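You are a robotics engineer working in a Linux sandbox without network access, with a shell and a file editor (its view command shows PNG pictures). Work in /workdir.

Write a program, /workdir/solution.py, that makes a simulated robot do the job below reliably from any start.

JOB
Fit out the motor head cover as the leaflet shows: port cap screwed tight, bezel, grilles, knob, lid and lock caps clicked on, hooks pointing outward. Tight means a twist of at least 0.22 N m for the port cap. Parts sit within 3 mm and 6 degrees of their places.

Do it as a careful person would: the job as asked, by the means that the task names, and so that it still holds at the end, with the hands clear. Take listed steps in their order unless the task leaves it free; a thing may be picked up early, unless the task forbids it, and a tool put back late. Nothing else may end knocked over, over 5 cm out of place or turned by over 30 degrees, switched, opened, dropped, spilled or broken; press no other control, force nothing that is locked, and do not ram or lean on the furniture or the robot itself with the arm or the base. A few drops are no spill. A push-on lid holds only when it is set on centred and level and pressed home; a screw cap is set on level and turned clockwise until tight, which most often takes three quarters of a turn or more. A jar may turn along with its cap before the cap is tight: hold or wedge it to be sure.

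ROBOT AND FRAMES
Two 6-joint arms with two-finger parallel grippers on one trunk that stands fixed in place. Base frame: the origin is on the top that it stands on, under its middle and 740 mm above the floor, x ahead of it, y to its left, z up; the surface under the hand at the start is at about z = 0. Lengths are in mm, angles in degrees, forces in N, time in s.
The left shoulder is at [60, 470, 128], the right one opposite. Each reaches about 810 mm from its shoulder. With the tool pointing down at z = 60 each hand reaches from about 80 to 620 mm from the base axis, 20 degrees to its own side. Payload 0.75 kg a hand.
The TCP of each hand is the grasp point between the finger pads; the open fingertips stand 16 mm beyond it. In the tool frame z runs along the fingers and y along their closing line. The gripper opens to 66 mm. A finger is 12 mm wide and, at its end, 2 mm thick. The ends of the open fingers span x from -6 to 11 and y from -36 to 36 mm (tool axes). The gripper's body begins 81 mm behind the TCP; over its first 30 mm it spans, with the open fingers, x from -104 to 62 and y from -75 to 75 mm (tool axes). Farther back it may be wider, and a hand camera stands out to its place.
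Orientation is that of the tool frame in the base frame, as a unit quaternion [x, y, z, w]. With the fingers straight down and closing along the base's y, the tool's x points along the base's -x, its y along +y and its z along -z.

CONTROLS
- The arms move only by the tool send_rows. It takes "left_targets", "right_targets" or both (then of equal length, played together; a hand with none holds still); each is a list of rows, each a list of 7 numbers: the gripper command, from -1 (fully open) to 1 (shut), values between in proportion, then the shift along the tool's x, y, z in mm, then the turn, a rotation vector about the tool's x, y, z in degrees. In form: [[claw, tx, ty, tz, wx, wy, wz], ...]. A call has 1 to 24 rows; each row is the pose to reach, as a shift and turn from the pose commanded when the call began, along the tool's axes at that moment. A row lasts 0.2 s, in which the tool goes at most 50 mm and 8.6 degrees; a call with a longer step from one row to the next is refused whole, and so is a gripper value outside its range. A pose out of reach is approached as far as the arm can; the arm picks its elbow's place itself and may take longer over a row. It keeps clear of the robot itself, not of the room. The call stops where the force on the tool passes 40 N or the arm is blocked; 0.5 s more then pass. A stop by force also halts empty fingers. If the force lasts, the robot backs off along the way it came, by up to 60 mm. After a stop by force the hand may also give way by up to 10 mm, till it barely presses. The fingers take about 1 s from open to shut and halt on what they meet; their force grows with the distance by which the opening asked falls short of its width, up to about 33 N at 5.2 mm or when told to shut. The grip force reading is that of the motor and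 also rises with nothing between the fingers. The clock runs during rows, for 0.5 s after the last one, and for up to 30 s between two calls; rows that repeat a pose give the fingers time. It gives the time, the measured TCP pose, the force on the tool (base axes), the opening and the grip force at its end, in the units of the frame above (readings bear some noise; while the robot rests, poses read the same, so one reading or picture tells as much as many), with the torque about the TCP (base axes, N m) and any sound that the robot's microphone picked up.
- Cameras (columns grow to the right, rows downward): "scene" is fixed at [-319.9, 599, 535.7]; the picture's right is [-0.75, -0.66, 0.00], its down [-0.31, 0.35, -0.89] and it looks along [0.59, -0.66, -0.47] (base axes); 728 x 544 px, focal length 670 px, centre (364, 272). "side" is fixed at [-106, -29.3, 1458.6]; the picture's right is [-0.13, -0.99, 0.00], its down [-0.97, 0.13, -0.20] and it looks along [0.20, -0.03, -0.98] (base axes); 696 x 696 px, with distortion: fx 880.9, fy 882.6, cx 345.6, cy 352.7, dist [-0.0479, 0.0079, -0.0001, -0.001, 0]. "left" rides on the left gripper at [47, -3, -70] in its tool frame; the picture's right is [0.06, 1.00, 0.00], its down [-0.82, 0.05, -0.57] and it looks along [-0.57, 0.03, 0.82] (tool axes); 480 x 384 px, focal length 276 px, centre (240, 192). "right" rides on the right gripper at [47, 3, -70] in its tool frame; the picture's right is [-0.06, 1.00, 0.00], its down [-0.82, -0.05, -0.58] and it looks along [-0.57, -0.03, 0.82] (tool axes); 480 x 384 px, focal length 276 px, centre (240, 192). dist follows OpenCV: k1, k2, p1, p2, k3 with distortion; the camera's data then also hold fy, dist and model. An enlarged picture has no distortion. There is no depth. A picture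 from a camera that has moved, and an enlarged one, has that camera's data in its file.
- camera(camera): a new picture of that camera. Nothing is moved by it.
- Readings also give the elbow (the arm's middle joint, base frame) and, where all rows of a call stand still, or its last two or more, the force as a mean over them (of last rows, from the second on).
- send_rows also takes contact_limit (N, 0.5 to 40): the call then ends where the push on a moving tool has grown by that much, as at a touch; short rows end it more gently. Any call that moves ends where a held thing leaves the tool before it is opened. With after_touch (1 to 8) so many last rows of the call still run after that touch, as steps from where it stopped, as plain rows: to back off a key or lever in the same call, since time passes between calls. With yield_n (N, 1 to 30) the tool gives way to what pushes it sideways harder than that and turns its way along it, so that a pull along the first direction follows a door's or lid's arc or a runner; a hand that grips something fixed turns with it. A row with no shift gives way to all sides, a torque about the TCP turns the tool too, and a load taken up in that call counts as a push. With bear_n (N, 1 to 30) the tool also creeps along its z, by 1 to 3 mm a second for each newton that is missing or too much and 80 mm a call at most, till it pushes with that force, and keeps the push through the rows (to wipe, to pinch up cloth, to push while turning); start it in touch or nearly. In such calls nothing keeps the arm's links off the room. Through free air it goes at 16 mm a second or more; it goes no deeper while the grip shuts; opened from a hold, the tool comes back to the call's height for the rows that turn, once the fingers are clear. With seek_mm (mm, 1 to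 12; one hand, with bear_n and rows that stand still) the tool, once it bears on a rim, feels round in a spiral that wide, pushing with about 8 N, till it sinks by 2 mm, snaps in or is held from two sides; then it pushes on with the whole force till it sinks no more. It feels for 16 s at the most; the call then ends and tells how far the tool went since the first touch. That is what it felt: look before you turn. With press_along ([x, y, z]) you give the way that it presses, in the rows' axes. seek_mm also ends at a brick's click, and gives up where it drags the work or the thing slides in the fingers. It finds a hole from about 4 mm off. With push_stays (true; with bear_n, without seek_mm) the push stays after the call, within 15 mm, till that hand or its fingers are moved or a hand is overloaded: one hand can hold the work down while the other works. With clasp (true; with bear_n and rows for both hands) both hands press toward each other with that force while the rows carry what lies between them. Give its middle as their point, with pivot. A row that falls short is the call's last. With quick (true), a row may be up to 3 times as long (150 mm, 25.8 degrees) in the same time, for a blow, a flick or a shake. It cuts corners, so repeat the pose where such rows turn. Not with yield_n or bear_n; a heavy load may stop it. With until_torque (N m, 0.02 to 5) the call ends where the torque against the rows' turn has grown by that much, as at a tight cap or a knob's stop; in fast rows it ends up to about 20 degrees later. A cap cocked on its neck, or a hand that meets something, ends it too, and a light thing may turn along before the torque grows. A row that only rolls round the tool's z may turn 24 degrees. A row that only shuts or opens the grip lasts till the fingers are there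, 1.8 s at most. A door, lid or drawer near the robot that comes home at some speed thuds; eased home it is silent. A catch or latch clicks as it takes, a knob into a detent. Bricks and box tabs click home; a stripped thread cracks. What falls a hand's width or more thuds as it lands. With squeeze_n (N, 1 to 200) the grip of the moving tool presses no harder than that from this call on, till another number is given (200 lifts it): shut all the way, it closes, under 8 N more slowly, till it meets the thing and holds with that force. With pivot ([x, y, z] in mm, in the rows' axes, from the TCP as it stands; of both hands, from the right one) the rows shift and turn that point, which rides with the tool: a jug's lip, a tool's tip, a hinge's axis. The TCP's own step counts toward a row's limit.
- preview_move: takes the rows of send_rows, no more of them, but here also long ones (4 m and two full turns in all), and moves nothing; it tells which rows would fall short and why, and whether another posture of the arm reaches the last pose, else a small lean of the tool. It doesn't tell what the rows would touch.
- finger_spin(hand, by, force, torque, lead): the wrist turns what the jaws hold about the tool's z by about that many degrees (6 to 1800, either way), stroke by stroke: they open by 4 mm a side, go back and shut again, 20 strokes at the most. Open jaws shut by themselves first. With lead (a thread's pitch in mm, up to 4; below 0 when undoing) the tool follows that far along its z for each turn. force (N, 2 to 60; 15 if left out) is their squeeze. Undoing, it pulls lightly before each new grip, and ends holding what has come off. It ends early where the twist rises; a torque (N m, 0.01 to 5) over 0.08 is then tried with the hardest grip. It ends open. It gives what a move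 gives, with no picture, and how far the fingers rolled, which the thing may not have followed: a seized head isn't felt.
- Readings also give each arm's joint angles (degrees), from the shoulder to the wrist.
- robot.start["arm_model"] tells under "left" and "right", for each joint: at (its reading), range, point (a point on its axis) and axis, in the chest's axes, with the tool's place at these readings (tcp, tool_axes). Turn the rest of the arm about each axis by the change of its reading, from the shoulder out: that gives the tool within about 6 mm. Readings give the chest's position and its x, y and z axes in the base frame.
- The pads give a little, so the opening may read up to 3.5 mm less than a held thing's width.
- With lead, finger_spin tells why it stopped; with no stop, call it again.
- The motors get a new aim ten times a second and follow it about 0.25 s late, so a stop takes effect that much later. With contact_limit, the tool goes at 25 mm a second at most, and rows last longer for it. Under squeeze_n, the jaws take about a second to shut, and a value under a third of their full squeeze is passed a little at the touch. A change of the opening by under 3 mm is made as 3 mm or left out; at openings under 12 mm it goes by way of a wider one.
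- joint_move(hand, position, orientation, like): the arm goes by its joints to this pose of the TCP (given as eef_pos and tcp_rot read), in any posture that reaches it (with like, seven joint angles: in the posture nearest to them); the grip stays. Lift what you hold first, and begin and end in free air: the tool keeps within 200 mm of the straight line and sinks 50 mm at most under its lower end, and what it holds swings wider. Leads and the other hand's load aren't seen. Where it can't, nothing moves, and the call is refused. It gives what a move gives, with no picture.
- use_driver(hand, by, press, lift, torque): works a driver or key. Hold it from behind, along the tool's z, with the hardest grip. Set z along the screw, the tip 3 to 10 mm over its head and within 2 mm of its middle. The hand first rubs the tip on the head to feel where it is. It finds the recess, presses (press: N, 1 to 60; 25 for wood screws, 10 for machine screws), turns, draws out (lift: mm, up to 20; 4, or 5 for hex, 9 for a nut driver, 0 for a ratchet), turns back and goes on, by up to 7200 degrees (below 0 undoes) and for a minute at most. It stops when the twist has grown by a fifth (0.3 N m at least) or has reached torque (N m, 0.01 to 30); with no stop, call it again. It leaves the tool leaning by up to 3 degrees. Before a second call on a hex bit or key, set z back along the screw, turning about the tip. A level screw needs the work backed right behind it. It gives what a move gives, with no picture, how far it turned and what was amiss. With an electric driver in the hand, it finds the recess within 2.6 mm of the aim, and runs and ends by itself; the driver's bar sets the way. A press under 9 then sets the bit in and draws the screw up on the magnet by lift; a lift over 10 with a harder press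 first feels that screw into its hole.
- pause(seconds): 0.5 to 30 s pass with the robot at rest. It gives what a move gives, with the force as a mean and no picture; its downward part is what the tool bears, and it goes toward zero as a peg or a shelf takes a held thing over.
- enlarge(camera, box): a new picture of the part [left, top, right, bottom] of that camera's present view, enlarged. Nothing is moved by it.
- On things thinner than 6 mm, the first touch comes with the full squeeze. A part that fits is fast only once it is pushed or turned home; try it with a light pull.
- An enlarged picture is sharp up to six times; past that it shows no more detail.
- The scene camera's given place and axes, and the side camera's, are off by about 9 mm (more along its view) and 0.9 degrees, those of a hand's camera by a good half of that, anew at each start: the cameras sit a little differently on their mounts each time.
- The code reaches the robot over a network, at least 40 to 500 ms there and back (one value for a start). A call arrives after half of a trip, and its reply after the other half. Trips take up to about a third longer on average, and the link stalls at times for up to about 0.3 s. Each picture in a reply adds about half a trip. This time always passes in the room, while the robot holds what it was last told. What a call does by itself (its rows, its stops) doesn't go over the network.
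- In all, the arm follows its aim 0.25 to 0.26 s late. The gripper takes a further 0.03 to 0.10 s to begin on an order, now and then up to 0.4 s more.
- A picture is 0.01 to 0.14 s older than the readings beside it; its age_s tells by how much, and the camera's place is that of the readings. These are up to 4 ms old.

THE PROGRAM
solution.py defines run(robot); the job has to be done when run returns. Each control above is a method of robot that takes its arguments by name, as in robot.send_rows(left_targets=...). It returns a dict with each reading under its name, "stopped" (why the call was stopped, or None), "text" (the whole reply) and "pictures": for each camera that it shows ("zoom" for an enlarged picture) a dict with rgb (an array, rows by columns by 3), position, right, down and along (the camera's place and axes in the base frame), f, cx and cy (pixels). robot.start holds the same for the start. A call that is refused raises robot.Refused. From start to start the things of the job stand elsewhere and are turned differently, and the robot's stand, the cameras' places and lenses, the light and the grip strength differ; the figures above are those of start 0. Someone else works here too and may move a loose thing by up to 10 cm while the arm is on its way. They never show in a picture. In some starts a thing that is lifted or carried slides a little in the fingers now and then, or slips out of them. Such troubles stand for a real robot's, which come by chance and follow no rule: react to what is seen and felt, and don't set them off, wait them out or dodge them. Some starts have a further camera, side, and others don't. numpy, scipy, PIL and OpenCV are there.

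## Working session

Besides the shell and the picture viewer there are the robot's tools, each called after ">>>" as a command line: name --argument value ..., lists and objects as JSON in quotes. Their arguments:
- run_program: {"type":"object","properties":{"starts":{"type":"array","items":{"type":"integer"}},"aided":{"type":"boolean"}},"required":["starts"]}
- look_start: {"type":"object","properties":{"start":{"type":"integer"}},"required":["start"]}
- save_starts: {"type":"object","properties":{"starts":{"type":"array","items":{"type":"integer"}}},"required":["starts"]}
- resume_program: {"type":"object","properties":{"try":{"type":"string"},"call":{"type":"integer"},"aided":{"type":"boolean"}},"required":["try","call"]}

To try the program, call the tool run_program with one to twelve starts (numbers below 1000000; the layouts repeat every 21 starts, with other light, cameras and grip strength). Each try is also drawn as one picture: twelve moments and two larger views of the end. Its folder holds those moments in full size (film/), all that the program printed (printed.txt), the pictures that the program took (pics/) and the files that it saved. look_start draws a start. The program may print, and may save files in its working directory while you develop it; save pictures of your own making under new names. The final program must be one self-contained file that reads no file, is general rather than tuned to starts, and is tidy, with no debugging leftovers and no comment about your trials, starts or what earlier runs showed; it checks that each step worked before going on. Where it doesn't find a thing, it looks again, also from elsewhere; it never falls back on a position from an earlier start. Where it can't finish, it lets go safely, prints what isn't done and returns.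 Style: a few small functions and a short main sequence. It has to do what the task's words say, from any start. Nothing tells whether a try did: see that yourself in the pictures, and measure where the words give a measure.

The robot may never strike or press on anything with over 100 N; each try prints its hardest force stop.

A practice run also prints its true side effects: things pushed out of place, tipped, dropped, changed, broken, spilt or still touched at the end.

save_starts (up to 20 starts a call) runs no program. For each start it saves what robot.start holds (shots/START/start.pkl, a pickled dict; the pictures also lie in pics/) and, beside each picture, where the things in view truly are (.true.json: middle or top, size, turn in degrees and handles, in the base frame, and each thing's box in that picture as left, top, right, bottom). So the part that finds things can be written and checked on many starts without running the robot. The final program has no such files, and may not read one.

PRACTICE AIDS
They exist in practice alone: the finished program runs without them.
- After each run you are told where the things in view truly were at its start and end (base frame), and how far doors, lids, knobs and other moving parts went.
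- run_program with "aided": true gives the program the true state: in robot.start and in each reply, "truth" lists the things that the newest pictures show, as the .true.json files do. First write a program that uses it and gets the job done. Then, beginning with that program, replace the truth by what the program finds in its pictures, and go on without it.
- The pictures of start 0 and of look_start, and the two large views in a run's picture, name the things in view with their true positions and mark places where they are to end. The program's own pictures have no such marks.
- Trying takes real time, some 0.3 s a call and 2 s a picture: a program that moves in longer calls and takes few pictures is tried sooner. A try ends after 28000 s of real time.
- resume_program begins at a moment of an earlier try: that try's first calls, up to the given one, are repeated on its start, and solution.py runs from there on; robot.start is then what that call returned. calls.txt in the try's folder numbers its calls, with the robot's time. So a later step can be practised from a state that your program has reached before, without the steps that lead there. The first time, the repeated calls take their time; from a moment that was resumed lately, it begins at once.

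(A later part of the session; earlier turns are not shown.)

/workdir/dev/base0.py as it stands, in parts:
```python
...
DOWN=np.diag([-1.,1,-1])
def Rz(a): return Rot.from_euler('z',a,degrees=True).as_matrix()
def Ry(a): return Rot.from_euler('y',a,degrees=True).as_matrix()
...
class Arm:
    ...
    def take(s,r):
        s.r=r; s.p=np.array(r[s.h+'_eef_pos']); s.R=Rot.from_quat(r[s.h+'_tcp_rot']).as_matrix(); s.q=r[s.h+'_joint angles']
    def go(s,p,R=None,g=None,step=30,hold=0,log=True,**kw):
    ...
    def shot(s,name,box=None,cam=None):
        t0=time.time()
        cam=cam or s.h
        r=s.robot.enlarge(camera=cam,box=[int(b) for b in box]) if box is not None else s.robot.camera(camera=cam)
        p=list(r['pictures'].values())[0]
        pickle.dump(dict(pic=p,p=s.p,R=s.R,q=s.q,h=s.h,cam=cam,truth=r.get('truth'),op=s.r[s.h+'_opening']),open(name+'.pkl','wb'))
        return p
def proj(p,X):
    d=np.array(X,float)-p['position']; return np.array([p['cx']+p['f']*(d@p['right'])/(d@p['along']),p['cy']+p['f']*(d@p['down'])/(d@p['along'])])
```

```bash
cd /workdir; cut -c1-220 runs/*4_start0/printed.txt
```

```text
right t 2.3 real 1.3 cmd [ 320. -400.  250.] err [-0.1  1.  -1.1] [0.5 0.3 0.1] F [4.0, 2.2, 2.2] op 65.9 None
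left t 3.4 real 0.7 cmd [265.  -95.  200.9] err [ 65.  124.6  24.8] [  0.9 -15.3  -0.9] F [-2.1, 2.8, 0.8] op 65.9 None
left t 5.0 real 0.8 cmd [247.  -95.  127.4] err [ 83.9 122.5  14. ] [  1.4 -14.4  -0.6] F [5.9, -9.8, 0.5] op 65.9 None
left t 7.2 real 1.2 cmd [267.  -90.  200.9] err [ 61.7 120.8   5.3] [ -3.  -20.   10.2] F [-3.1, 5.6, -2.2] op 65.9 None
left t 8.7 real 0.8 cmd [254.3 -77.3 127.4] err [ 88.9 118.2  -4.2] [ -1.7 -19.3  10.3] F [4.8, -7.7, -0.8] op 65.9 None
left t 11.2 real 1.3 cmd [272.  -88.  200.9] err [ 64.4 124.7   7.5] [ -2.8 -20.2  10.8] F [-2.2, 6.4, -2.2] op 65.9 None
left t 12.9 real 0.9 cmd [272.  -70.  127.4] err [ 83.7 122.4   2.9] [ -2.  -19.7  10. ] F [4.8, -8.4, -0.1] op 65.9 None
left t 17.7 real 2.7 cmd [266.6 -99.5 200.9] err [ 64.4 121.4  -1.6] [ -2.2 -19.8   9.9] F [4.4, -5.9, 1.4] op 65.9 None
left t 19.2 real 0.7 cmd [ 252.8 -111.1  127.4] err [ 92.7 118.7   7.2] [ -2.8 -19.9  10. ] F [-3.4, 8.6, -2.4] op 65.9 None
left t 23.5 real 2.3 cmd [320. 350. 250.] err [-34.6 125.8 -20. ] [ -3.9 -19.   10.5] F [0.6, -0.7, -3.9] op 65.9 None
right t 26.3 real 1.7 cmd [265.  -95.  200.9] err [ 1.3 -1.2  0.5] [-0.1 -0.4  0. ] F [-4.1, -5.7, -2.7] op 65.9 None
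right t 27.7 real 0.7 cmd [247.  -95.  127.4] err [ 1.2  0.6 -5. ] [-0.5  0.6  0.1] F [3.2, 5.0, 0.7] op 65.9 None
right t 30.1 real 1.2 cmd [ 267.  -100.   200.9] err [-1.8  0.9  1.3] [-0.1 -0.2 -0.1] F [-5.8, -7.1, -2.3] op 65.9 None
right t 31.5 real 0.7 cmd [ 254.3 -112.7  127.4] err [ 4.1  0.8 -2.2] [-0.7  0.6 -0.2] F [4.0, 5.1, -0.4] op 65.9 None
right t 33.9 real 1.1 cmd [ 272.  -102.   200.9] err [ 0.6 -2.2  1.8] [ 0.  -0.2 -0.7] F [-3.9, -7.7, -2.3] op 65.9 None
right t 35.3 real 0.7 cmd [ 272.  -120.   127.4] err [-0.1  3.  -4.8] [-1.1  0.1 -0.2] F [3.1, 6.7, -0.6] op 65.9 None
right t 39.9 real 2.2 cmd [266.6 -90.5 200.9] err [-1.   2.7 -5.8] [-0.6 -0.1  0.8] F [3.5, 6.1, 1.1] op 65.9 None
right t 41.4 real 0.7 cmd [252.8 -78.9 127.4] err [-0.1  2.   5.9] [ 0.7 -0.1  0. ] F [0.5, 0.1, 1.5] op 65.9 None
right t 44.5 real 1.6 cmd [ 320. -400.  250.] err [-1.6  0.8 -7.8] [ 0.5  0.7 -0.1] F [0.4, 0.8, -2.1] op 65.9 None
real 31.376095294952393
left t 46.2 real 0.8 cmd [300. 250. 150.] err [ 20.4 121.9  -1.8] [ -3.8 -20.2  10.5] F [0.8, 0.6, 2.9] op 65.9 None
left t 47.0 real 0.4 cmd [301. 250. 150.] err [ 20.2 121.4  -3.8] [ -3.7 -20.2  10.5] F [-0.3, 2.3, 2.1] op 65.9 None
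left t 47.8 real 0.6 cmd [302. 250. 150.] err [ 19.6 121.1  -4.1] [ -3.7 -20.2  10.5] F [0.7, 0.1, 0.9] op 65.9 None
left t 48.6 real 0.4 cmd [303. 250. 150.] err [ 18.9 121.1  -4.8] [ -3.8 -20.1  10.4] F [-1.7, -0.7, 0.7] op 65.9 None
left t 49.4 real 0.4 cmd [304. 250. 150.] err [ 18.  121.   -5.7] [ -3.7 -20.   10.4] F [-1.3, 0.5, 1.2] op 65.9 None
left t 50.2 real 0.4 cmd [305. 250. 150.] err [ 17.4 121.   -6.3] [ -3.6 -19.8  10.4] F [-2.7, -0.4, -0.8] op 65.9 None
left t 51.1 real 0.4 cmd [306. 250. 150.] err [ 17.  122.4  -6.8] [ -3.5 -19.7  10.5] F [-2.4, 0.7, -0.4] op 65.9 None
left t 51.9 real 0.4 cmd [305. 250. 150.] err [ 18.1 122.4  -6.8] [ -3.5 -19.7  10.5] F [-3.1, 0.1, -0.7] op 65.9 None
left t 52.7 real 0.4 cmd [304. 250. 150.] err [ 19.2 122.4  -6.9] [ -3.6 -19.8  10.5] F [0.5, -0.5, 0.7] op 65.9 None
left t 53.5 real 0.6 cmd [303. 250. 150.] err [ 20.5 122.2  -6.7] [ -3.6 -19.8  10.4] F [1.1, 0.5, 0.8] op 65.9 None
left t 54.4 real 0.4 cmd [302. 250. 150.] err [ 21.3 121.8  -6.8] [ -3.6 -19.8  10.4] F [3.6, -0.1, 0.8] op 65.9 None
left t 55.2 real 0.4 cmd [301. 250. 150.] err [ 21.6 120.   -6.9] [ -3.7 -20.   10.4] F [3.9, -0.4, 1.2] op 65.9 None
left t 56.0 real 0.4 cmd [300. 250. 150.] err [ 22.1 119.7  -7.2] [ -3.6 -19.8  10.5] F [3.5, -0.5, 1.5] op 65.9 None
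left t 56.8 real 0.4 cmd [299. 250. 150.] err [ 21.9 120.2  -7.9] [ -3.6 -19.8  10.5] F [3.9, 0.6, 0.6] op 65.9 None
left t 57.6 real 0.4 cmd [298. 250. 150.] err [ 22.6 119.8  -8. ] [ -3.6 -19.8  10.5] F [4.1, 0.0, 1.2] op 65.9 None
left t 58.4 real 0.4 cmd [297. 250. 150.] err [ 22.4 120.1  -8.2] [ -3.6 -19.8  10.5] F [5.2, -1.2, 0.1] op 65.9 None
left t 59.3 real 0.7 cmd [296. 250. 150.] err [ 22.5 120.6  -8.3] [ -3.6 -19.8  10.5] F [4.7, -1.0, 1.2] op 65.9 None
left t 60.1 real 0.5 cmd [296. 251. 150.] err [ 22.3 119.7  -8.4] [ -3.6 -19.8  10.5] F [5.3, -0.8, 1.3] op 65.9 None
left t 60.9 real 0.5 cmd [296. 252. 150.] err [ 20.8 119.3  -8.6] [ -3.6 -19.8  10.5] F [3.1, -2.8, 1.5] op 65.9 None
left t 61.7 real 0.5 cmd [296. 253. 150.] err [ 20.9 119.   -8.9] [ -3.6 -19.8  10.5] F [3.2, -3.8, 0.8] op 65.9 None
left t 62.5 real 0.4 cmd [296. 254. 150.] err [ 21.5 120.1  -8.8] [ -3.6 -19.8  10.5] F [3.7, -3.1, 1.7] op 65.9 None
left t 63.4 real 0.4 cmd [296. 255. 150.] err [ 20.4 119.6  -9.2] [ -3.6 -19.8  10.5] F [4.7, -2.4, 1.0] op 65.9 None
left t 64.2 real 0.5 cmd [296. 256. 150.] err [ 20.6 119.5  -8.9] [ -3.6 -19.8  10.4] F [3.2, -2.4, 1.8] op 65.9 None
left t 65.0 real 0.7 cmd [296. 255. 150.] err [ 20.5 120.8  -9.1] [ -3.6 -19.8  10.5] F [3.9, -2.8, 1.4] op 65.9 None
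left t 65.8 real 0.4 cmd [296. 254. 150.] err [ 20.5 121.9  -9.2] [ -3.5 -19.8  10.4] F [3.3, -0.5, 1.3] op 65.9 None
left t 66.6 real 0.4 cmd [296. 253. 150.] err [ 19.9 121.5  -9.3] [ -3.6 -19.8  10.5] F [0.4, 1.1, 0.2] op 65.9 None
left t 67.5 real 0.5 cmd [296. 252. 150.] err [ 19.9 122.5  -9.3] [ -3.6 -19.8  10.5] F [-0.1, 1.0, -0.1] op 65.9 None
left t 68.3 real 0.4 cmd [296. 251. 150.] err [ 19.1 121.9  -9.2] [ -3.6 -19.8  10.5] F [-0.4, 1.6, 0.9] op 65.9 None
left t 69.1 real 0.4 cmd [296. 250. 150.] err [ 19.1 122.1  -9.1] [ -3.7 -20.   10.4] F [-0.2, 1.2, -1.3] op 65.9 None
left t 69.9 real 0.4 cmd [296. 249. 150.] err [ 19.3 123.  -10.2] [ -3.5 -19.7  10.5] F [-2.3, 1.5, -0.9] op 65.9 None
left t 70.7 real 0.6 cmd [296. 248. 150.] err [ 18.8 122.5 -10.5] [ -3.6 -19.7  10.4] F [-2.0, 2.5, -1.0] op 65.9 None
left t 71.5 real 0.4 cmd [296. 247. 150.] err [ 18.5 122.1 -10.6] [ -3.5 -19.7  10.5] F [-3.1, 3.1, -1.2] op 65.9 None
left t 72.3 real 0.4 cmd [296. 246. 150.] err [ 18.6 122.7 -10.8] [ -3.5 -19.6  10.5] F [-3.8, 3.1, -3.0] op 65.9 None
left t 73.2 real 0.4 cmd [296. 246. 151.] err [ 18.7 122.6 -11.6] [ -3.5 -19.6  10.5] F [-2.5, 2.5, -1.6] op 65.9 None
left t 74.0 real 0.5 cmd [296. 246. 152.] err [ 18.1 122.9 -12.7] [ -3.3 -19.5  10.4] F [-1.1, 2.0, -2.2] op 65.9 None
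left t 74.8 real 0.5 cmd [296. 246. 153.] err [ 17.4 123.5 -14. ] [ -3.2 -19.4  10.4] F [-0.5, 1.2, -3.8] op 65.9 None
left t 75.6 real 0.4 cmd [296. 246. 154.] err [ 16.9 123.8 -14.1] [ -3.1 -19.1  10.5] F [1.0, 0.5, -3.2] op 65.9 None
left t 76.5 real 0.6 cmd [296. 246. 155.] err [ 17.3 123.8 -13.8] [ -3.  -19.1  10.6] F [0.1, 1.1, -4.4] op 65.9 None
left t 77.3 real 0.4 cmd [296. 246. 156.] err [ 17.5 123.7 -14.3] [ -3.  -19.3  10.6] F [0.6, 0.7, -4.5] op 65.9 None
left t 78.1 real 0.4 cmd [296. 246. 155.] err [ 17.2 123.6 -12.9] [ -3.1 -19.3  10.6] F [0.3, 0.7, -3.3] op 65.9 None
left t 78.9 real 0.4 cmd [296. 246. 154.] err [ 17.5 123.4 -11.6] [ -3.2 -19.4  10.5] F [-1.1, 1.1, -1.5] op 65.9 None
left t 79.7 real 0.4 cmd [296. 246. 153.] err [ 18.8 122.7  -9.9] [ -3.5 -19.6  10.5] F [-1.9, 1.1, -1.4] op 65.9 None
left t 80.6 real 0.4 cmd [296. 246. 152.] err [ 19.3 122.4  -8.8] [ -3.5 -19.7  10.5] F [-1.9, 2.4, 0.6] op 65.9 None
left t 81.4 real 0.4 cmd [296. 246. 151.] err [ 19.7 121.7  -7.7] [ -3.7 -20.   10.5] F [-0.6, 1.0, 1.3] op 65.9 None
left t 82.2 real 0.6 cmd [296. 246. 150.] err [ 19.9 121.5  -7.2] [ -3.6 -19.8  10.4] F [-1.0, 1.3, 0.5] op 65.9 None
left t 83.0 real 0.5 cmd [296. 246. 149.] err [ 20.8 121.1  -5.9] [ -3.8 -20.1  10.4] F [-0.3, 0.3, 3.1] op 65.9 None
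left t 83.8 real 0.4 cmd [296. 246. 148.] err [ 22.  120.7  -5.9] [ -3.8 -20.2  10.4] F [0.5, 1.5, 3.0] op 65.9 None
left t 84.7 real 0.5 cmd [296. 246. 147.] err [ 22.5 120.4  -5.6] [ -3.9 -20.2  10.3] F [0.6, 0.9, 1.8] op 65.9 None
left t 85.5 real 0.4 cmd [296. 246. 146.] err [ 23.5 119.5  -6.2] [ -3.9 -20.2  10.3] F [0.2, -1.0, 2.7] op 65.9 None
every row is in reach
{'stopped': None, 'text': 'left hand would fall short: row 1 (row 1: the arm is stretched; short by 547.0 mm and 0.0 degrees; no clear posture reaches the last pose from here)', 'left hand would fall short': 'row 1 (row 
real 54.56955885887146
left t 90.3 real 0.6 cmd [108.  34.  85.] err [ 95.5  85.1 -43.7] [ -3.6 -20.4  10. ] F [0.0, -1.5, 2.0] op 65.9 None
Traceback (most recent call last):
  File "solution.py", line 72, in run
    if not big: A.shot(f'part{i}_{j}z',[max(0,u[0]-w),max(0,u[1]-w),min(480,u[0]+w),min(384,u[1]+w)])
                ~~~~~~^^^^^^^^^^^^^^^^^^^^^^^^^^^^^^^^^^^^^^^^^^^^^^^^^^^^^^^^^^^^^^^^^^^^^^^^^^^^^^^
  File "solution.py", line 32, in shot
    r=s.robot.enlarge(camera=cam,box=[int(b) for b in box]) if box is not None else s.robot.camera(camera=cam)
      ~~~~~~~~~~~~~~~^^^^^^^^^^^^^^^^^^^^^^^^^^^^^^^^^^^^^^
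Refused: -3222 is not a number from 0 to 480
```

```bash
cd /workdir && python3 - <<'EOF'
from PIL import Image
import pickle,json,numpy as np,cv2
def ortho(p,z,x0=-100,x1=700,y0=-650,y1=650,s=2.):
    X,Y=np.meshgrid(np.arange(x1,x0,-s),np.arange(y1,y0,-s),indexing='ij')
    d=np.stack([X,Y,0*X+z],-1)-p['position']
    w=d@p['along'];a=d@p['right']/w;b=d@p['down']/w
    if 'dist' in p:
        k1,k2,p1,p2,k3=p['dist'];r=a*a+b*b;k=1+k1*r+k2*r*r+k3*r**3
        a,b=a*k+2*p1*a*b+p2*(r+2*a*a),b*k+p1*(r+2*b*b)+2*p2*a*b
    return cv2.remap(p['rgb'],(p['cx']+p['f']*a-.5).astype('f4'),(p['cy']+p.get('fy',p['f'])*b-.5).astype('f4'),cv2.INTER_LINEAR)
W=Image.new('RGB',(433*4,267*6))
for i in range(40):
    s=pickle.load(open(f'shots/{i}/start.pkl','rb'))
    P=s['pictures']; p=min((P['scene'],P['side']),key=lambda p:p['along'][2])
    m=s['arm_model']['left']; pt=np.array(m['point'])
    if i%4==1: print(i,pt[1],s['arm_model']['right']['point'][1],np.linalg.norm(pt[3]-pt[1]).round(1),np.linalg.norm(pt[5]-pt[3]).round(1),np.linalg.norm(pt[5]-m['tcp']).round(1),P['scene']['along'][2],P['side']['along'][2])
    if i<24:
        o=ortho(p,50,s=3.)
        for sy in(470,-470): cv2.circle(o,(int((650-sy)/3),int(640/3)),int(570/3),(255,0,255),1)
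        cv2.putText(o,str(i),(5,20),0,.7,(255,255,0),2)
        W.paste(Image.fromarray(o),((i%4)*433,(i//4)*267))
W.save('pics/m.png')
W=Image.new('RGB',(480*4,384*2))
for k in range(8,16):
    W.paste(Image.fromarray(pickle.load(open(f'runs/004_start0/cov{k}.pkl','rb'))['pic']['rgb']),(((k-8)//2)*480,(k%2)*384))
W.save('pics/m2.png')
EOF
```

```text
1 [ 60. 470.   0.] [60.0, -470.0, 0.0] 305.9 300.0 199.7 -0.5194 -0.9514
5 [ 60. 470.   0.] [60.0, -470.0, 0.0] 305.9 300.1 199.7 -0.4778 -0.9265
9 [ 60. 470.   0.] [60.0, -470.0, 0.0] 305.9 300.0 199.8 -0.503 -0.9566
13 [ 60. 470.   0.] [60.0, -470.0, 0.0] 305.9 300.0 199.7 -0.5058 -0.9185
17 [ 60. 470.   0.] [60.0, -470.0, 0.0] 305.9 300.0 199.8 -0.9577 -0.9618
21 [ 60. 470.   0.] [60.0, -470.0, 0.0] 305.9 299.9 199.8 -0.3975 -0.9606
25 [ 60. 470.   0.] [60.0, -470.0, 0.0] 305.9 300.0 199.7 -0.3179 -0.9703
29 [ 60. 470.   0.] [60.0, -470.0, 0.0] 305.9 300.0 199.7 -0.3158 -0.958
33 [ 60. 470.   0.] [60.0, -470.0, 0.0] 305.9 299.9 199.7 -0.4421 -0.9585
37 [ 60. 470.   0.] [60.0, -470.0, 0.0] 305.8 300.1 199.7 -0.4163 -0.9588
```

View /workdir/pics/m.png

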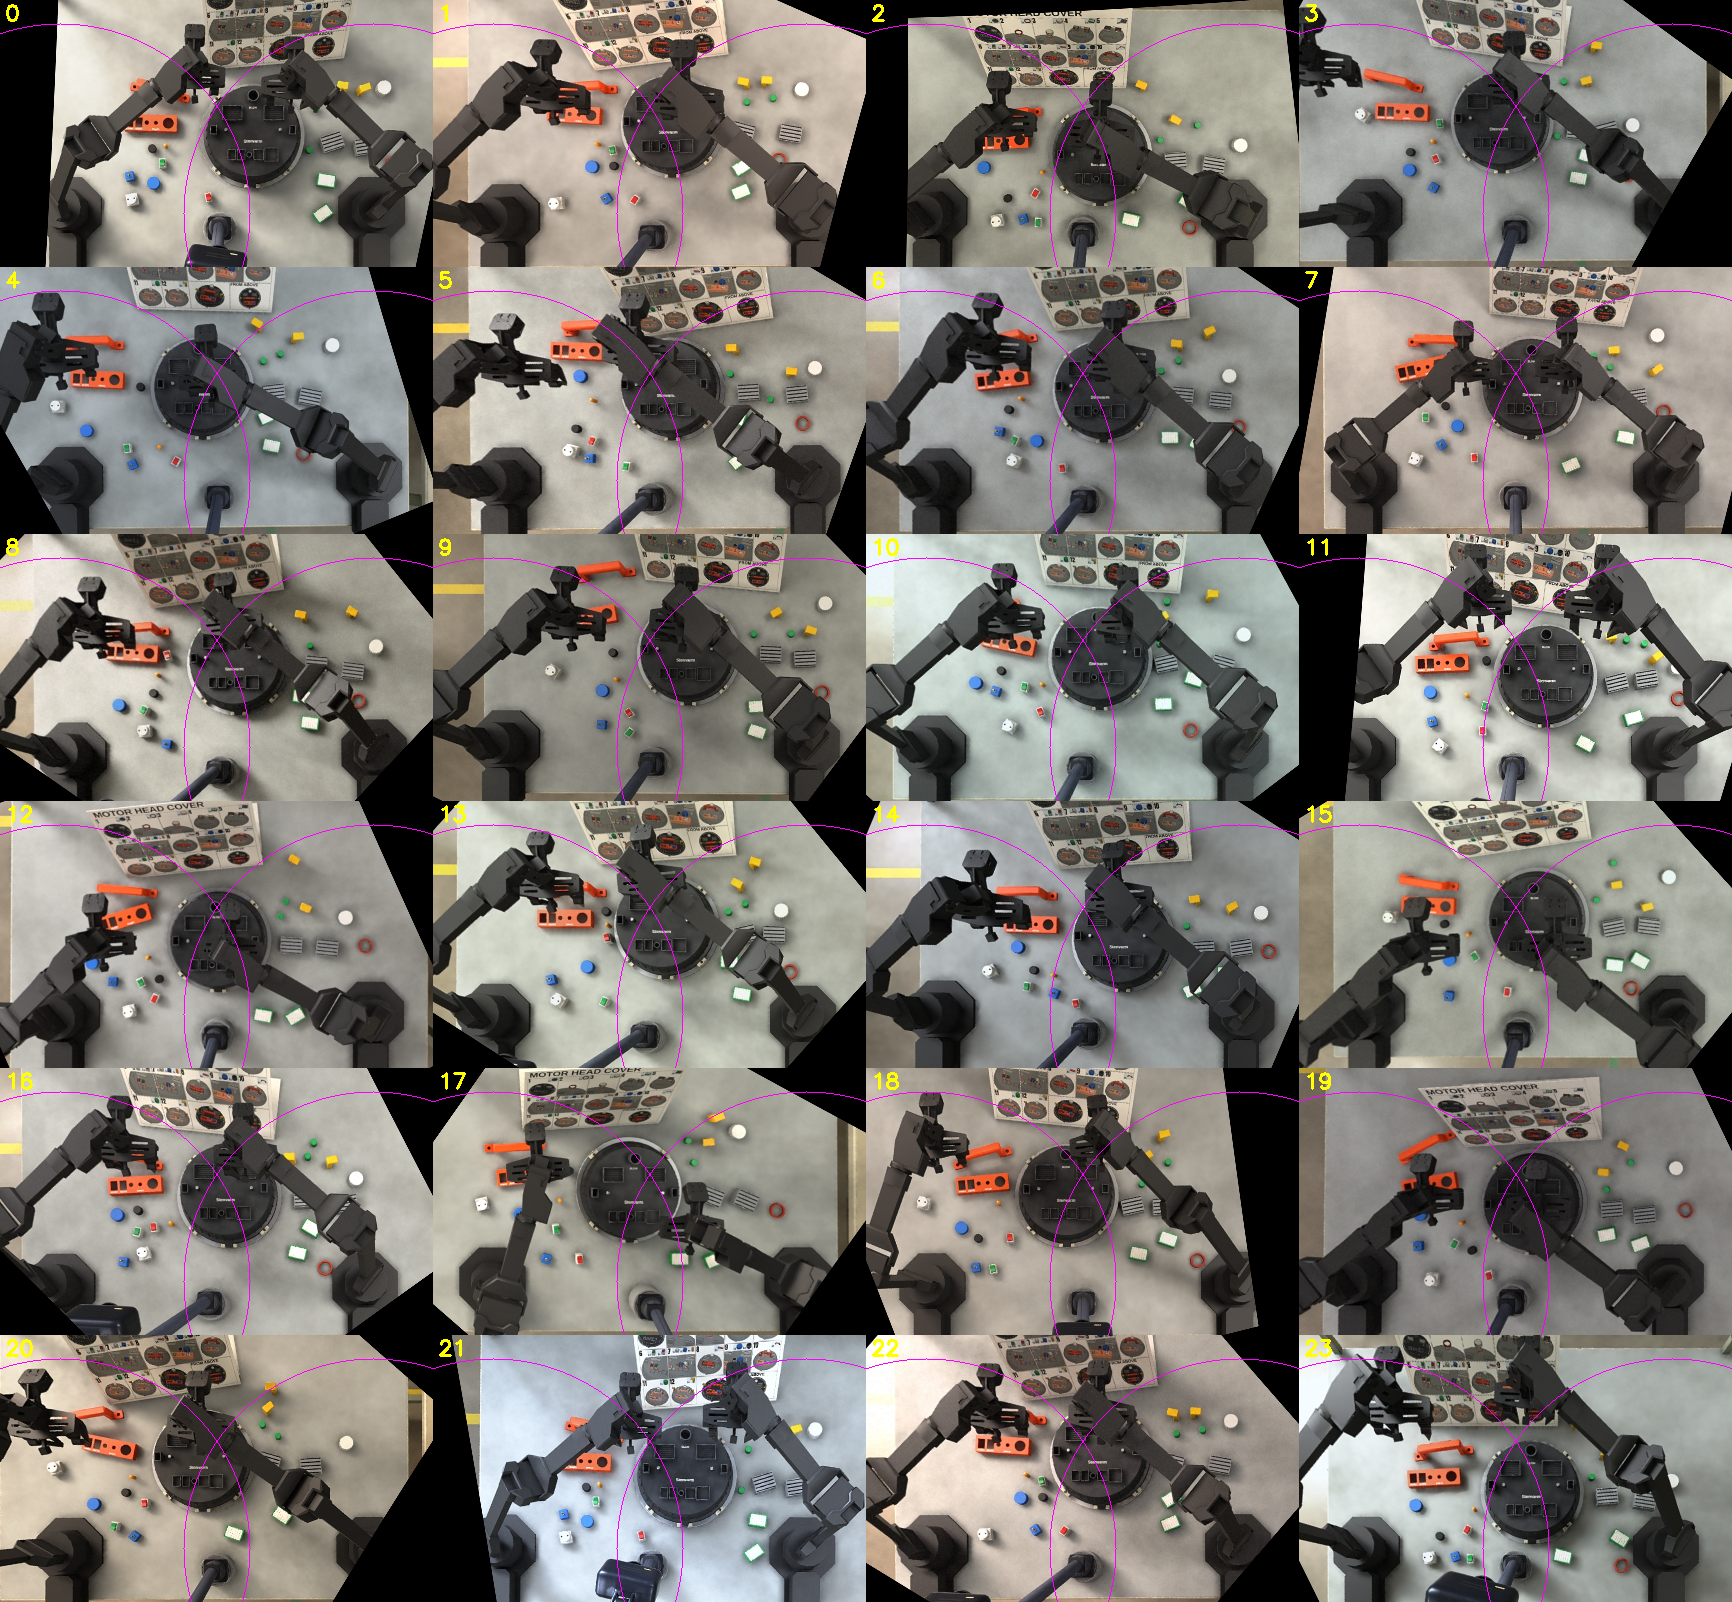

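View /workdir/pics/m2.png

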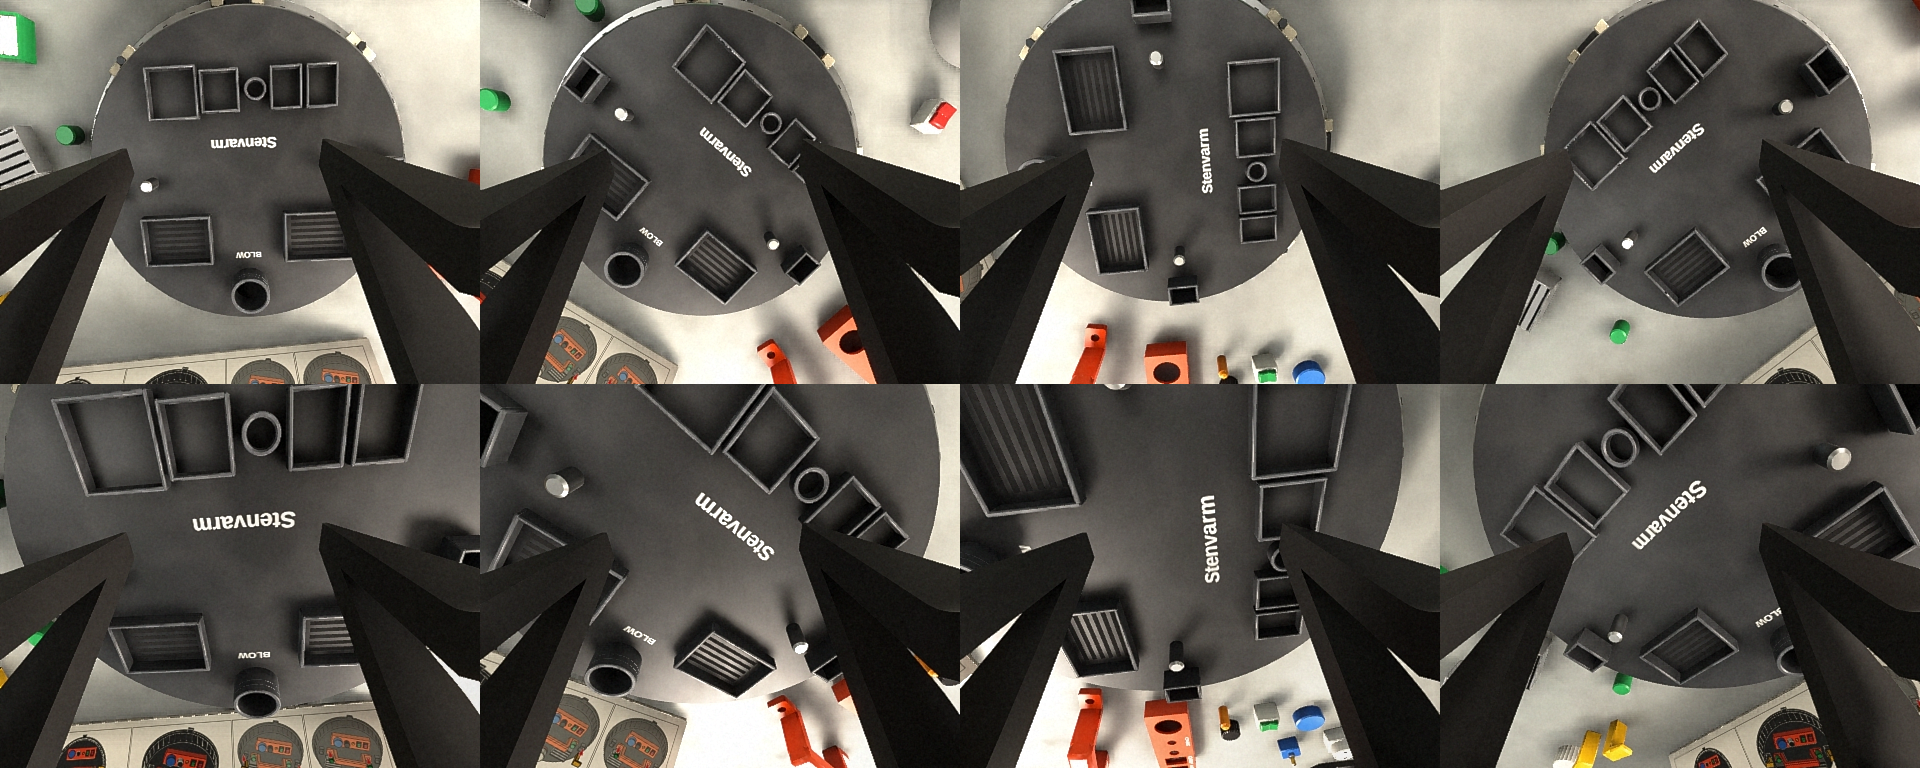

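```bash
cd /workdir && cat >> dev/base0.py <<'EOF'
SH={'left':np.array([60,470,128.]),'right':np.array([60,-470,128.])}
L1=np.hypot(300,60); A1=np.degrees(np.arctan2(60,300)); L2=300.; L3=199.75
def fk(h,q):
    R1=Rz(q[0]); R3=R1@Ry(q[1]+q[2]); R=R3@Rz(q[3])@Ry(q[4])@Rz(q[5])
    return SH[h]+R1@Ry(q[1])@[60,0,300]+R3[:,2]*L2+R[:,2]*L3,R
def ik(h,p,R):
    w=p-R[:,2]*L3-SH[h]; d=np.linalg.norm(w)
    if d>L1+L2-1: return None
    q1=np.degrees(np.arctan2(w[1],w[0])); e=np.arccos((d*d-L1*L1-L2*L2)/(2*L1*L2))
    up=np.degrees(np.arctan2(np.hypot(w[0],w[1]),w[2])-np.arctan2(L2*np.sin(e),L1+L2*np.cos(e)))
    q2=up-A1;q3=np.degrees(e)+A1
    M=(Rz(q1)@Ry(q2+q3)).T@R
    return np.array([q1,q2,q3,*Rot.from_matrix(M).as_euler('ZYZ',degrees=True)])
def jac(h,q):
    p,R=fk(h,q); J=np.zeros((6,6))
    for i in range(6):
        p2,R2=fk(h,q+np.eye(6)[i]*1e-3); J[:3,i]=(p2-p)*1e3; J[3:,i]=Rot.from_matrix(R2@R.T).as_rotvec(degrees=True)*1e3
    return J
def rows(A,qs,**kw):
    out=[]
    for q in qs:
        p,R=fk(A.h,q); out.append([float(v) for v in (A.g,*(A.cR.T@(p-A.cp)),*Rot.from_matrix(A.cR.T@R).as_rotvec(degrees=True))])
    r=A.robot.send_rows(**{A.h+'_targets':out},**kw); A.cp,A.cR=p,R; A.take(r); return r
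EOF
cat dev/base0.py > solution.py; cat >> solution.py <<'EOF'
def zoom(A,pic,name,c,size):
    u=proj(pic,c); w=size*0.75*276/np.linalg.norm(c-pic['position'])+25
    try: A.shot(name,[max(0,u[0]-w),max(0,u[1]-w*.8),min(480,u[0]+w),min(384,u[1]+w*.8)])
    except Exception as e: print(e)
def run(robot):
    L,R=Arm(robot,'left'),Arm(robot,'right')
    T=robot.start['truth']+[dict(name='lock',centre=[245,-275,8],size=[20,20,16])]
    t0=time.time()
    for i,t in enumerate(T):
        c=np.array(t['centre']); A=L if c[1]>0 else R
        big=max(t['size'])>100
        rad=c[:2]-SH[A.h][:2]; ra=np.degrees(np.arctan2(rad[1],rad[0]))
        for j,(yaw,tilt) in enumerate(((ra*.3,0),(ra-30*np.sign(c[1]),25 if np.linalg.norm(rad)>250 else 0))):
            Rt=Rz(yaw)@Ry(-tilt)@DOWN
            p=np.array([c[0],c[1],t['size'][2]+(70 if big else 40)])+Rz(yaw)@np.array([-15-tilt*1.5,0,0])
            p[2]=max(p[2],75)
            if j==0: A.go([A.cp[0],A.cp[1],140],log=False); A.go([p[0],p[1],140],Rt,log=False)
            A.go(p,Rt,log=False); pic=A.shot(f'part{i}_{j}')
            if np.linalg.norm(A.p-A.cp)>15:
                print('short',i,j,A.p,A.cp,A.r['text'][-300:]); A.cp,A.cR=A.p.copy(),A.R.copy()
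            if not big: zoom(A,pic,f'part{i}_{j}z',c,max(t['size']))
    print('real',time.time()-t0)
    L.go([L.cp[0],L.cp[1],150],log=False);L.go([300,450,200],DOWN)
    R.go([R.cp[0],R.cp[1],150],log=False)
    feats=[(385,-105,65,40),(330,-165,60,65),(282,-215,65,30),(285,-183,65,20),(210,-155,60,45),(213,-90,60,20),(213,-50,60,55)]
    for i,(x,y,z,sz) in enumerate(feats):
        for j,(yaw,tilt) in enumerate(((20,0),(70,30))):
            Rt=Rz(yaw)@Ry(-tilt)@DOWN
            p=np.array([x,y,110])+Rz(yaw)@np.array([-15-tilt*1.5,0,0])
            R.go(p,Rt,log=False); pic=R.shot(f'feat{i}_{j}'); zoom(R,pic,f'feat{i}_{j}z',np.array([x,y,z]),sz)
    # joint identification
    Rt=Rz(80)@Ry(-10)@DOWN
    r=robot.joint_move(hand='right',position=[260,-130,130],orientation=[float(v) for v in Rot.from_matrix(Rt).as_quat()]); R.take(r); R.cp,R.cR=np.array([260,-130,130.]),Rt
    print(r['text'])
    q0=ik('right',R.cp,R.cR); q=q0.copy(); log=[]
    for j in range(6):
        st=0.1 if j<3 else 0.25
        for d in [1]*14+[-1]*28+[1]*14:
            q[j]+=d*st; r=rows(R,[q,q,q])
            log.append((j,q.copy(),ik('right',R.p,R.R),R.q,r['right_ft_force'],r['right_moment'],r['t']))
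    pickle.dump(log,open('jid.pkl','wb'))
    print(r['text'])
    print('real',time.time()-t0)
EOF
```

```text
(no output)
```

>>> run_program --starts '[0]' --aided true

```text
start 0: the program ran to its end; ended at 596 s after 514 calls; force stops 1, the hardest at 47 N; side effects: none; picture: runs/005_start0/film.png
truly, at the start (base frame, mm): red rocker switch middle [98.0, 34.0, 14.0], turned -77.0 degrees; green rocker switch middle [203.0, 176.0, 14.0], turned -89.0 degrees; pilot lens middle [257.0, 166.0, 12.0], turned -80.0 degrees; speed controller middle [164.0, 278.0, 16.0], turned -77.0 degrees; tool outlet middle [92.0, 270.0, 15.0], turned -79.0 degrees; port seal middle [204.0, -535.0, 5.0], turned -110.0 degrees; cover handle middle [424.0, 185.0, 30.0], turned -103.0 degrees; exhaust filter middle [150.0, -328.0, 10.0], turned -99.0 degrees; cord hook middle [432.0, -372.0, 21.0], turned 81.0 degrees; exhaust filter middle [49.0, -317.0, 10.0], turned -54.0 degrees; cord hook middle [426.0, -440.0, 21.0], turned -72.0 degrees; switch bezel middle [326.0, 213.0, 11.0], turned -92.0 degrees; speed knob middle [250.0, 208.0, 8.0], turned -115.0 degrees; outlet lid middle [143.0, 205.0, 7.0], turned -102.0 degrees; port cap middle [433.0, -503.0, 11.0], turned -72.0 degrees; exhaust grille middle [267.0, -345.0, 12.0], turned -72.0 degrees
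truly, at the end (base frame, mm): red rocker switch middle [98.0, 34.0, 14.0], turned -77.0 degrees; green rocker switch middle [203.0, 176.0, 14.0], turned -89.0 degrees; pilot lens middle [257.0, 166.0, 12.0], turned -80.0 degrees; speed controller middle [164.0, 278.0, 16.0], turned -77.0 degrees; tool outlet middle [92.0, 270.0, 15.0], turned -79.0 degrees; port seal middle [204.0, -535.0, 5.0], turned -110.0 degrees; cover handle middle [424.0, 185.0, 30.0], turned -103.0 degrees; exhaust filter middle [150.0, -328.0, 10.0], turned -99.0 degrees; cord hook middle [432.0, -372.0, 21.0], turned 81.0 degrees; exhaust filter middle [49.0, -317.0, 10.0], turned -54.0 degrees; cord hook middle [426.0, -440.0, 21.0], turned -72.0 degrees; switch bezel middle [326.0, 213.0, 11.0], turned -92.0 degrees; speed knob middle [250.0, 208.0, 8.0], turned -115.0 degrees; outlet lid middle [143.0, 205.0, 7.0], turned -102.0 degrees; port cap middle [433.0, -503.0, 11.0], turned -72.0 degrees; exhaust grille middle [267.0, -345.0, 12.0], turned -72.0 degrees
1.0, 0.0, 0.0], [0.0, 1.0, 0.0], [0.0, 0.0, 1.0]]
short 9 1 [  38.6 -324.2   95.4] [  57.4 -329.4   75. ] 0.0, 128.0]
chest axes: [[1.0, 0.0, 0.0], [0.0, 1.0, 0.0], [0.0, 0.0, 1.0]]
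stops so far: 1, the hardest at 47 N
stopped in row 6 (right hand): the force on the tool passed its limit at 47 N (the readings are from after the stop) (hand on the robot's body); the commanded pose is now the measured one
short 10 0 [ 397.4 -446.4   76.9] [ 411.  -440.4   82. ] .1
right_joint angles: [4.1, 4.8, 0.0, 114.3, -0.1, 63.3, 2.9]
right_elbow: [144.0, -464.0, 422.0]
right joints allow a turn about the tool's z of: [170.0, -170.0]
chest position: [-0.1, -0.0, 128.0]
chest axes: [[1.0, 0.0, 0.0], [0.0, 1.0, 0.0], [0.0, 0.0, 1.0]]
stops so far: 1, the hardest at 47 N
real 94.61726403236389
left t 145.2 real 1.7 cmd [300. 450. 200.] err [-4.5 -1.3 -7.4] [-1.3  0.2 -0.6] F [-3.7, -0.1, -3.4] op 65.9 None
t: 186.6
left_eef_pos: [297.7, 449.5, 194.7]
left_tcp_rot: [0.002, 1.0, -0.011, 0.001]
left_ft_force: [-1.0, 0.1, 0.2]
left_moment: [0.01, -0.03, -0.04]
left_opening: 65.9
left_finger_force: 0.1
left_joint angles: [3.9, -22.6, 0.0, 118.9, 1.3, 83.5, 3.4]
left_elbow: [0.1, 474.0, 428.1]
right_eef_pos: [255.8, -133.0, 122.8]
right_tcp_rot: [-0.641, 0.764, 0.051, 0.058]
right_ft_force: [-3.9, -3.7, -1.1]
right_moment: [0.0, -0.03, -0.06]
right_opening: 65.9
right_finger_force: 0.0
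right_joint angles: [58.1, 3.8, 0.0, 106.3, 3.9, 61.8, -23.6]
right_elbow: [102.1, -402.1, 423.1]
chest position: [-0.1, -0.0, 128.0]
chest axes: [[1.0, 0.0, 0.0], [0.0, 1.0, 0.0], [0.0, 0.0, 1.0]]
stops so far: 1, the hardest at 47 N
t: 596.3
left_eef_pos: [297.9, 449.8, 194.6]
left_tcp_rot: [0.0, 1.0, -0.011, 0.001]
left_ft_force: [-0.5, -0.7, 0.1]
left_mean force: [-0.02, -0.26, -0.07]
left_moment: [0.0, 0.04, -0.02]
left_opening: 65.9
left_finger_force: 0.0
left_joint angles: [3.8, -22.5, 0.0, 118.9, 1.3, 83.5, 3.6]
left_elbow: [0.1, 474.0, 428.1]
right_eef_pos: [259.0, -132.6, 122.5]
right_tcp_rot: [-0.644, 0.761, 0.052, 0.056]
right_ft_force: [0.1, -0.2, -1.4]
right_mean force: [-0.29, -0.97, 0.01]
right_moment: [0.01, -0.07, 0.04]
right_opening: 65.9
right_finger_force: 0.1
right_joint angles: [57.6, 4.3, 0.0, 105.7, 4.3, 62.1, -24.7]
right_elbow: [104.1, -401.1, 422.9]
right joints allow a turn about the tool's z of: [200.0, -150.0]
chest position: [-0.1, -0.0, 128.0]
chest axes: [[1.0, 0.0, 0.0], [0.0, 1.0, 0.0], [0.0, 0.0, 1.0]]
stops so far: 1, the hardest at 47 N
real 342.044061422348
```

```bash
cd /workdir; grep -v "^left\|^chest" runs/*5_start0/printed.txt | cut -c1-250 | head -40; python3 -c "import matplotlib; print(matplotlib.__version__)"; which gcc g++ cc; python3 - <<'EOF'
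from PIL import Image
import pickle,os
def im(n):
    return Image.fromarray(pickle.load(open(f'/workdir/runs/005_start0/{n}.pkl','rb'))['pic']['rgb'])
def sheet(names,cols,out):
    W=Image.new('RGB',(480*cols,384*((len(names)+cols-1)//cols)))
    for i,n in enumerate(names):
        try: W.paste(im(n).resize((480,384)),((i%cols)*480,(i//cols)*384))
        except Exception as e: print(e)
    W.save(out)
print(im('part0_0z').size)
sheet([f'part{i}_{j}z' for i in (1,2,3,4,12,13) for j in (0,1)]+[f'part{i}_{j}' for i in (6,11) for j in (0,1)],4,'/workdir/pics/m.png')
sheet([f'part{i}_{j}z' for i in (5,7,8,10,14,15,16) for j in (0,1)],4,'/workdir/pics/m2.png')
sheet([f'feat{i}_{j}z' for i in range(7) for j in (0,1)],4,'/workdir/pics/m3.png')
EOF
```

```text
short 9 0 [  35.8 -322.2   99.7] [  35.8 -324.1   75. ] hand out of reach, approached as far as the arm can: row 3 (row 3: the arm would meet the robot's body; short by 22.0 mm and 0.0 degrees)
right joints allow a turn about the tool's z of: [0.0, -120.0]
short 9 1 [  38.6 -324.2   95.4] [  57.4 -329.4   75. ] 0.0, 128.0]
stops so far: 1, the hardest at 47 N
stopped in row 6 (right hand): the force on the tool passed its limit at 47 N (the readings are from after the stop) (hand on the robot's body); the commanded pose is now the measured one
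short 10 0 [ 397.4 -446.4   76.9] [ 411.  -440.4   82. ] .1
right_joint angles: [4.1, 4.8, 0.0, 114.3, -0.1, 63.3, 2.9]
right_elbow: [144.0, -464.0, 422.0]
right joints allow a turn about the tool's z of: [170.0, -170.0]
stops so far: 1, the hardest at 47 N
real 94.61726403236389
t: 186.6
right_eef_pos: [255.8, -133.0, 122.8]
right_tcp_rot: [-0.641, 0.764, 0.051, 0.058]
right_ft_force: [-3.9, -3.7, -1.1]
right_moment: [0.0, -0.03, -0.06]
right_opening: 65.9
right_finger_force: 0.0
right_joint angles: [58.1, 3.8, 0.0, 106.3, 3.9, 61.8, -23.6]
right_elbow: [102.1, -402.1, 423.1]
stops so far: 1, the hardest at 47 N
t: 596.3
right_eef_pos: [259.0, -132.6, 122.5]
right_tcp_rot: [-0.644, 0.761, 0.052, 0.056]
right_ft_force: [0.1, -0.2, -1.4]
right_mean force: [-0.29, -0.97, 0.01]
right_moment: [0.01, -0.07, 0.04]
right_opening: 65.9
right_finger_force: 0.1
right_joint angles: [57.6, 4.3, 0.0, 105.7, 4.3, 62.1, -24.7]
right_elbow: [104.1, -401.1, 422.9]
right joints allow a turn about the tool's z of: [200.0, -150.0]
stops so far: 1, the hardest at 47 N
real 342.044061422348
(480, 384)Traceback (most recent call last):
  File "<string>", line 1, in <module>
    import matplotlib; print(matplotlib.__version__)
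    ^^^^^^^^^^^^^^^^^
ModuleNotFoundError: No module named 'matplotlib'
which: no gcc in (/usr/local/sbin:/usr/local/bin:/usr/sbin:/usr/bin:/sbin:/bin)
which: no g++ in (/usr/local/sbin:/usr/local/bin:/usr/sbin:/usr/bin:/sbin:/bin)
which: no cc in (/usr/local/sbin:/usr/local/bin:/usr/sbin:/usr/bin:/sbin:/bin)
```

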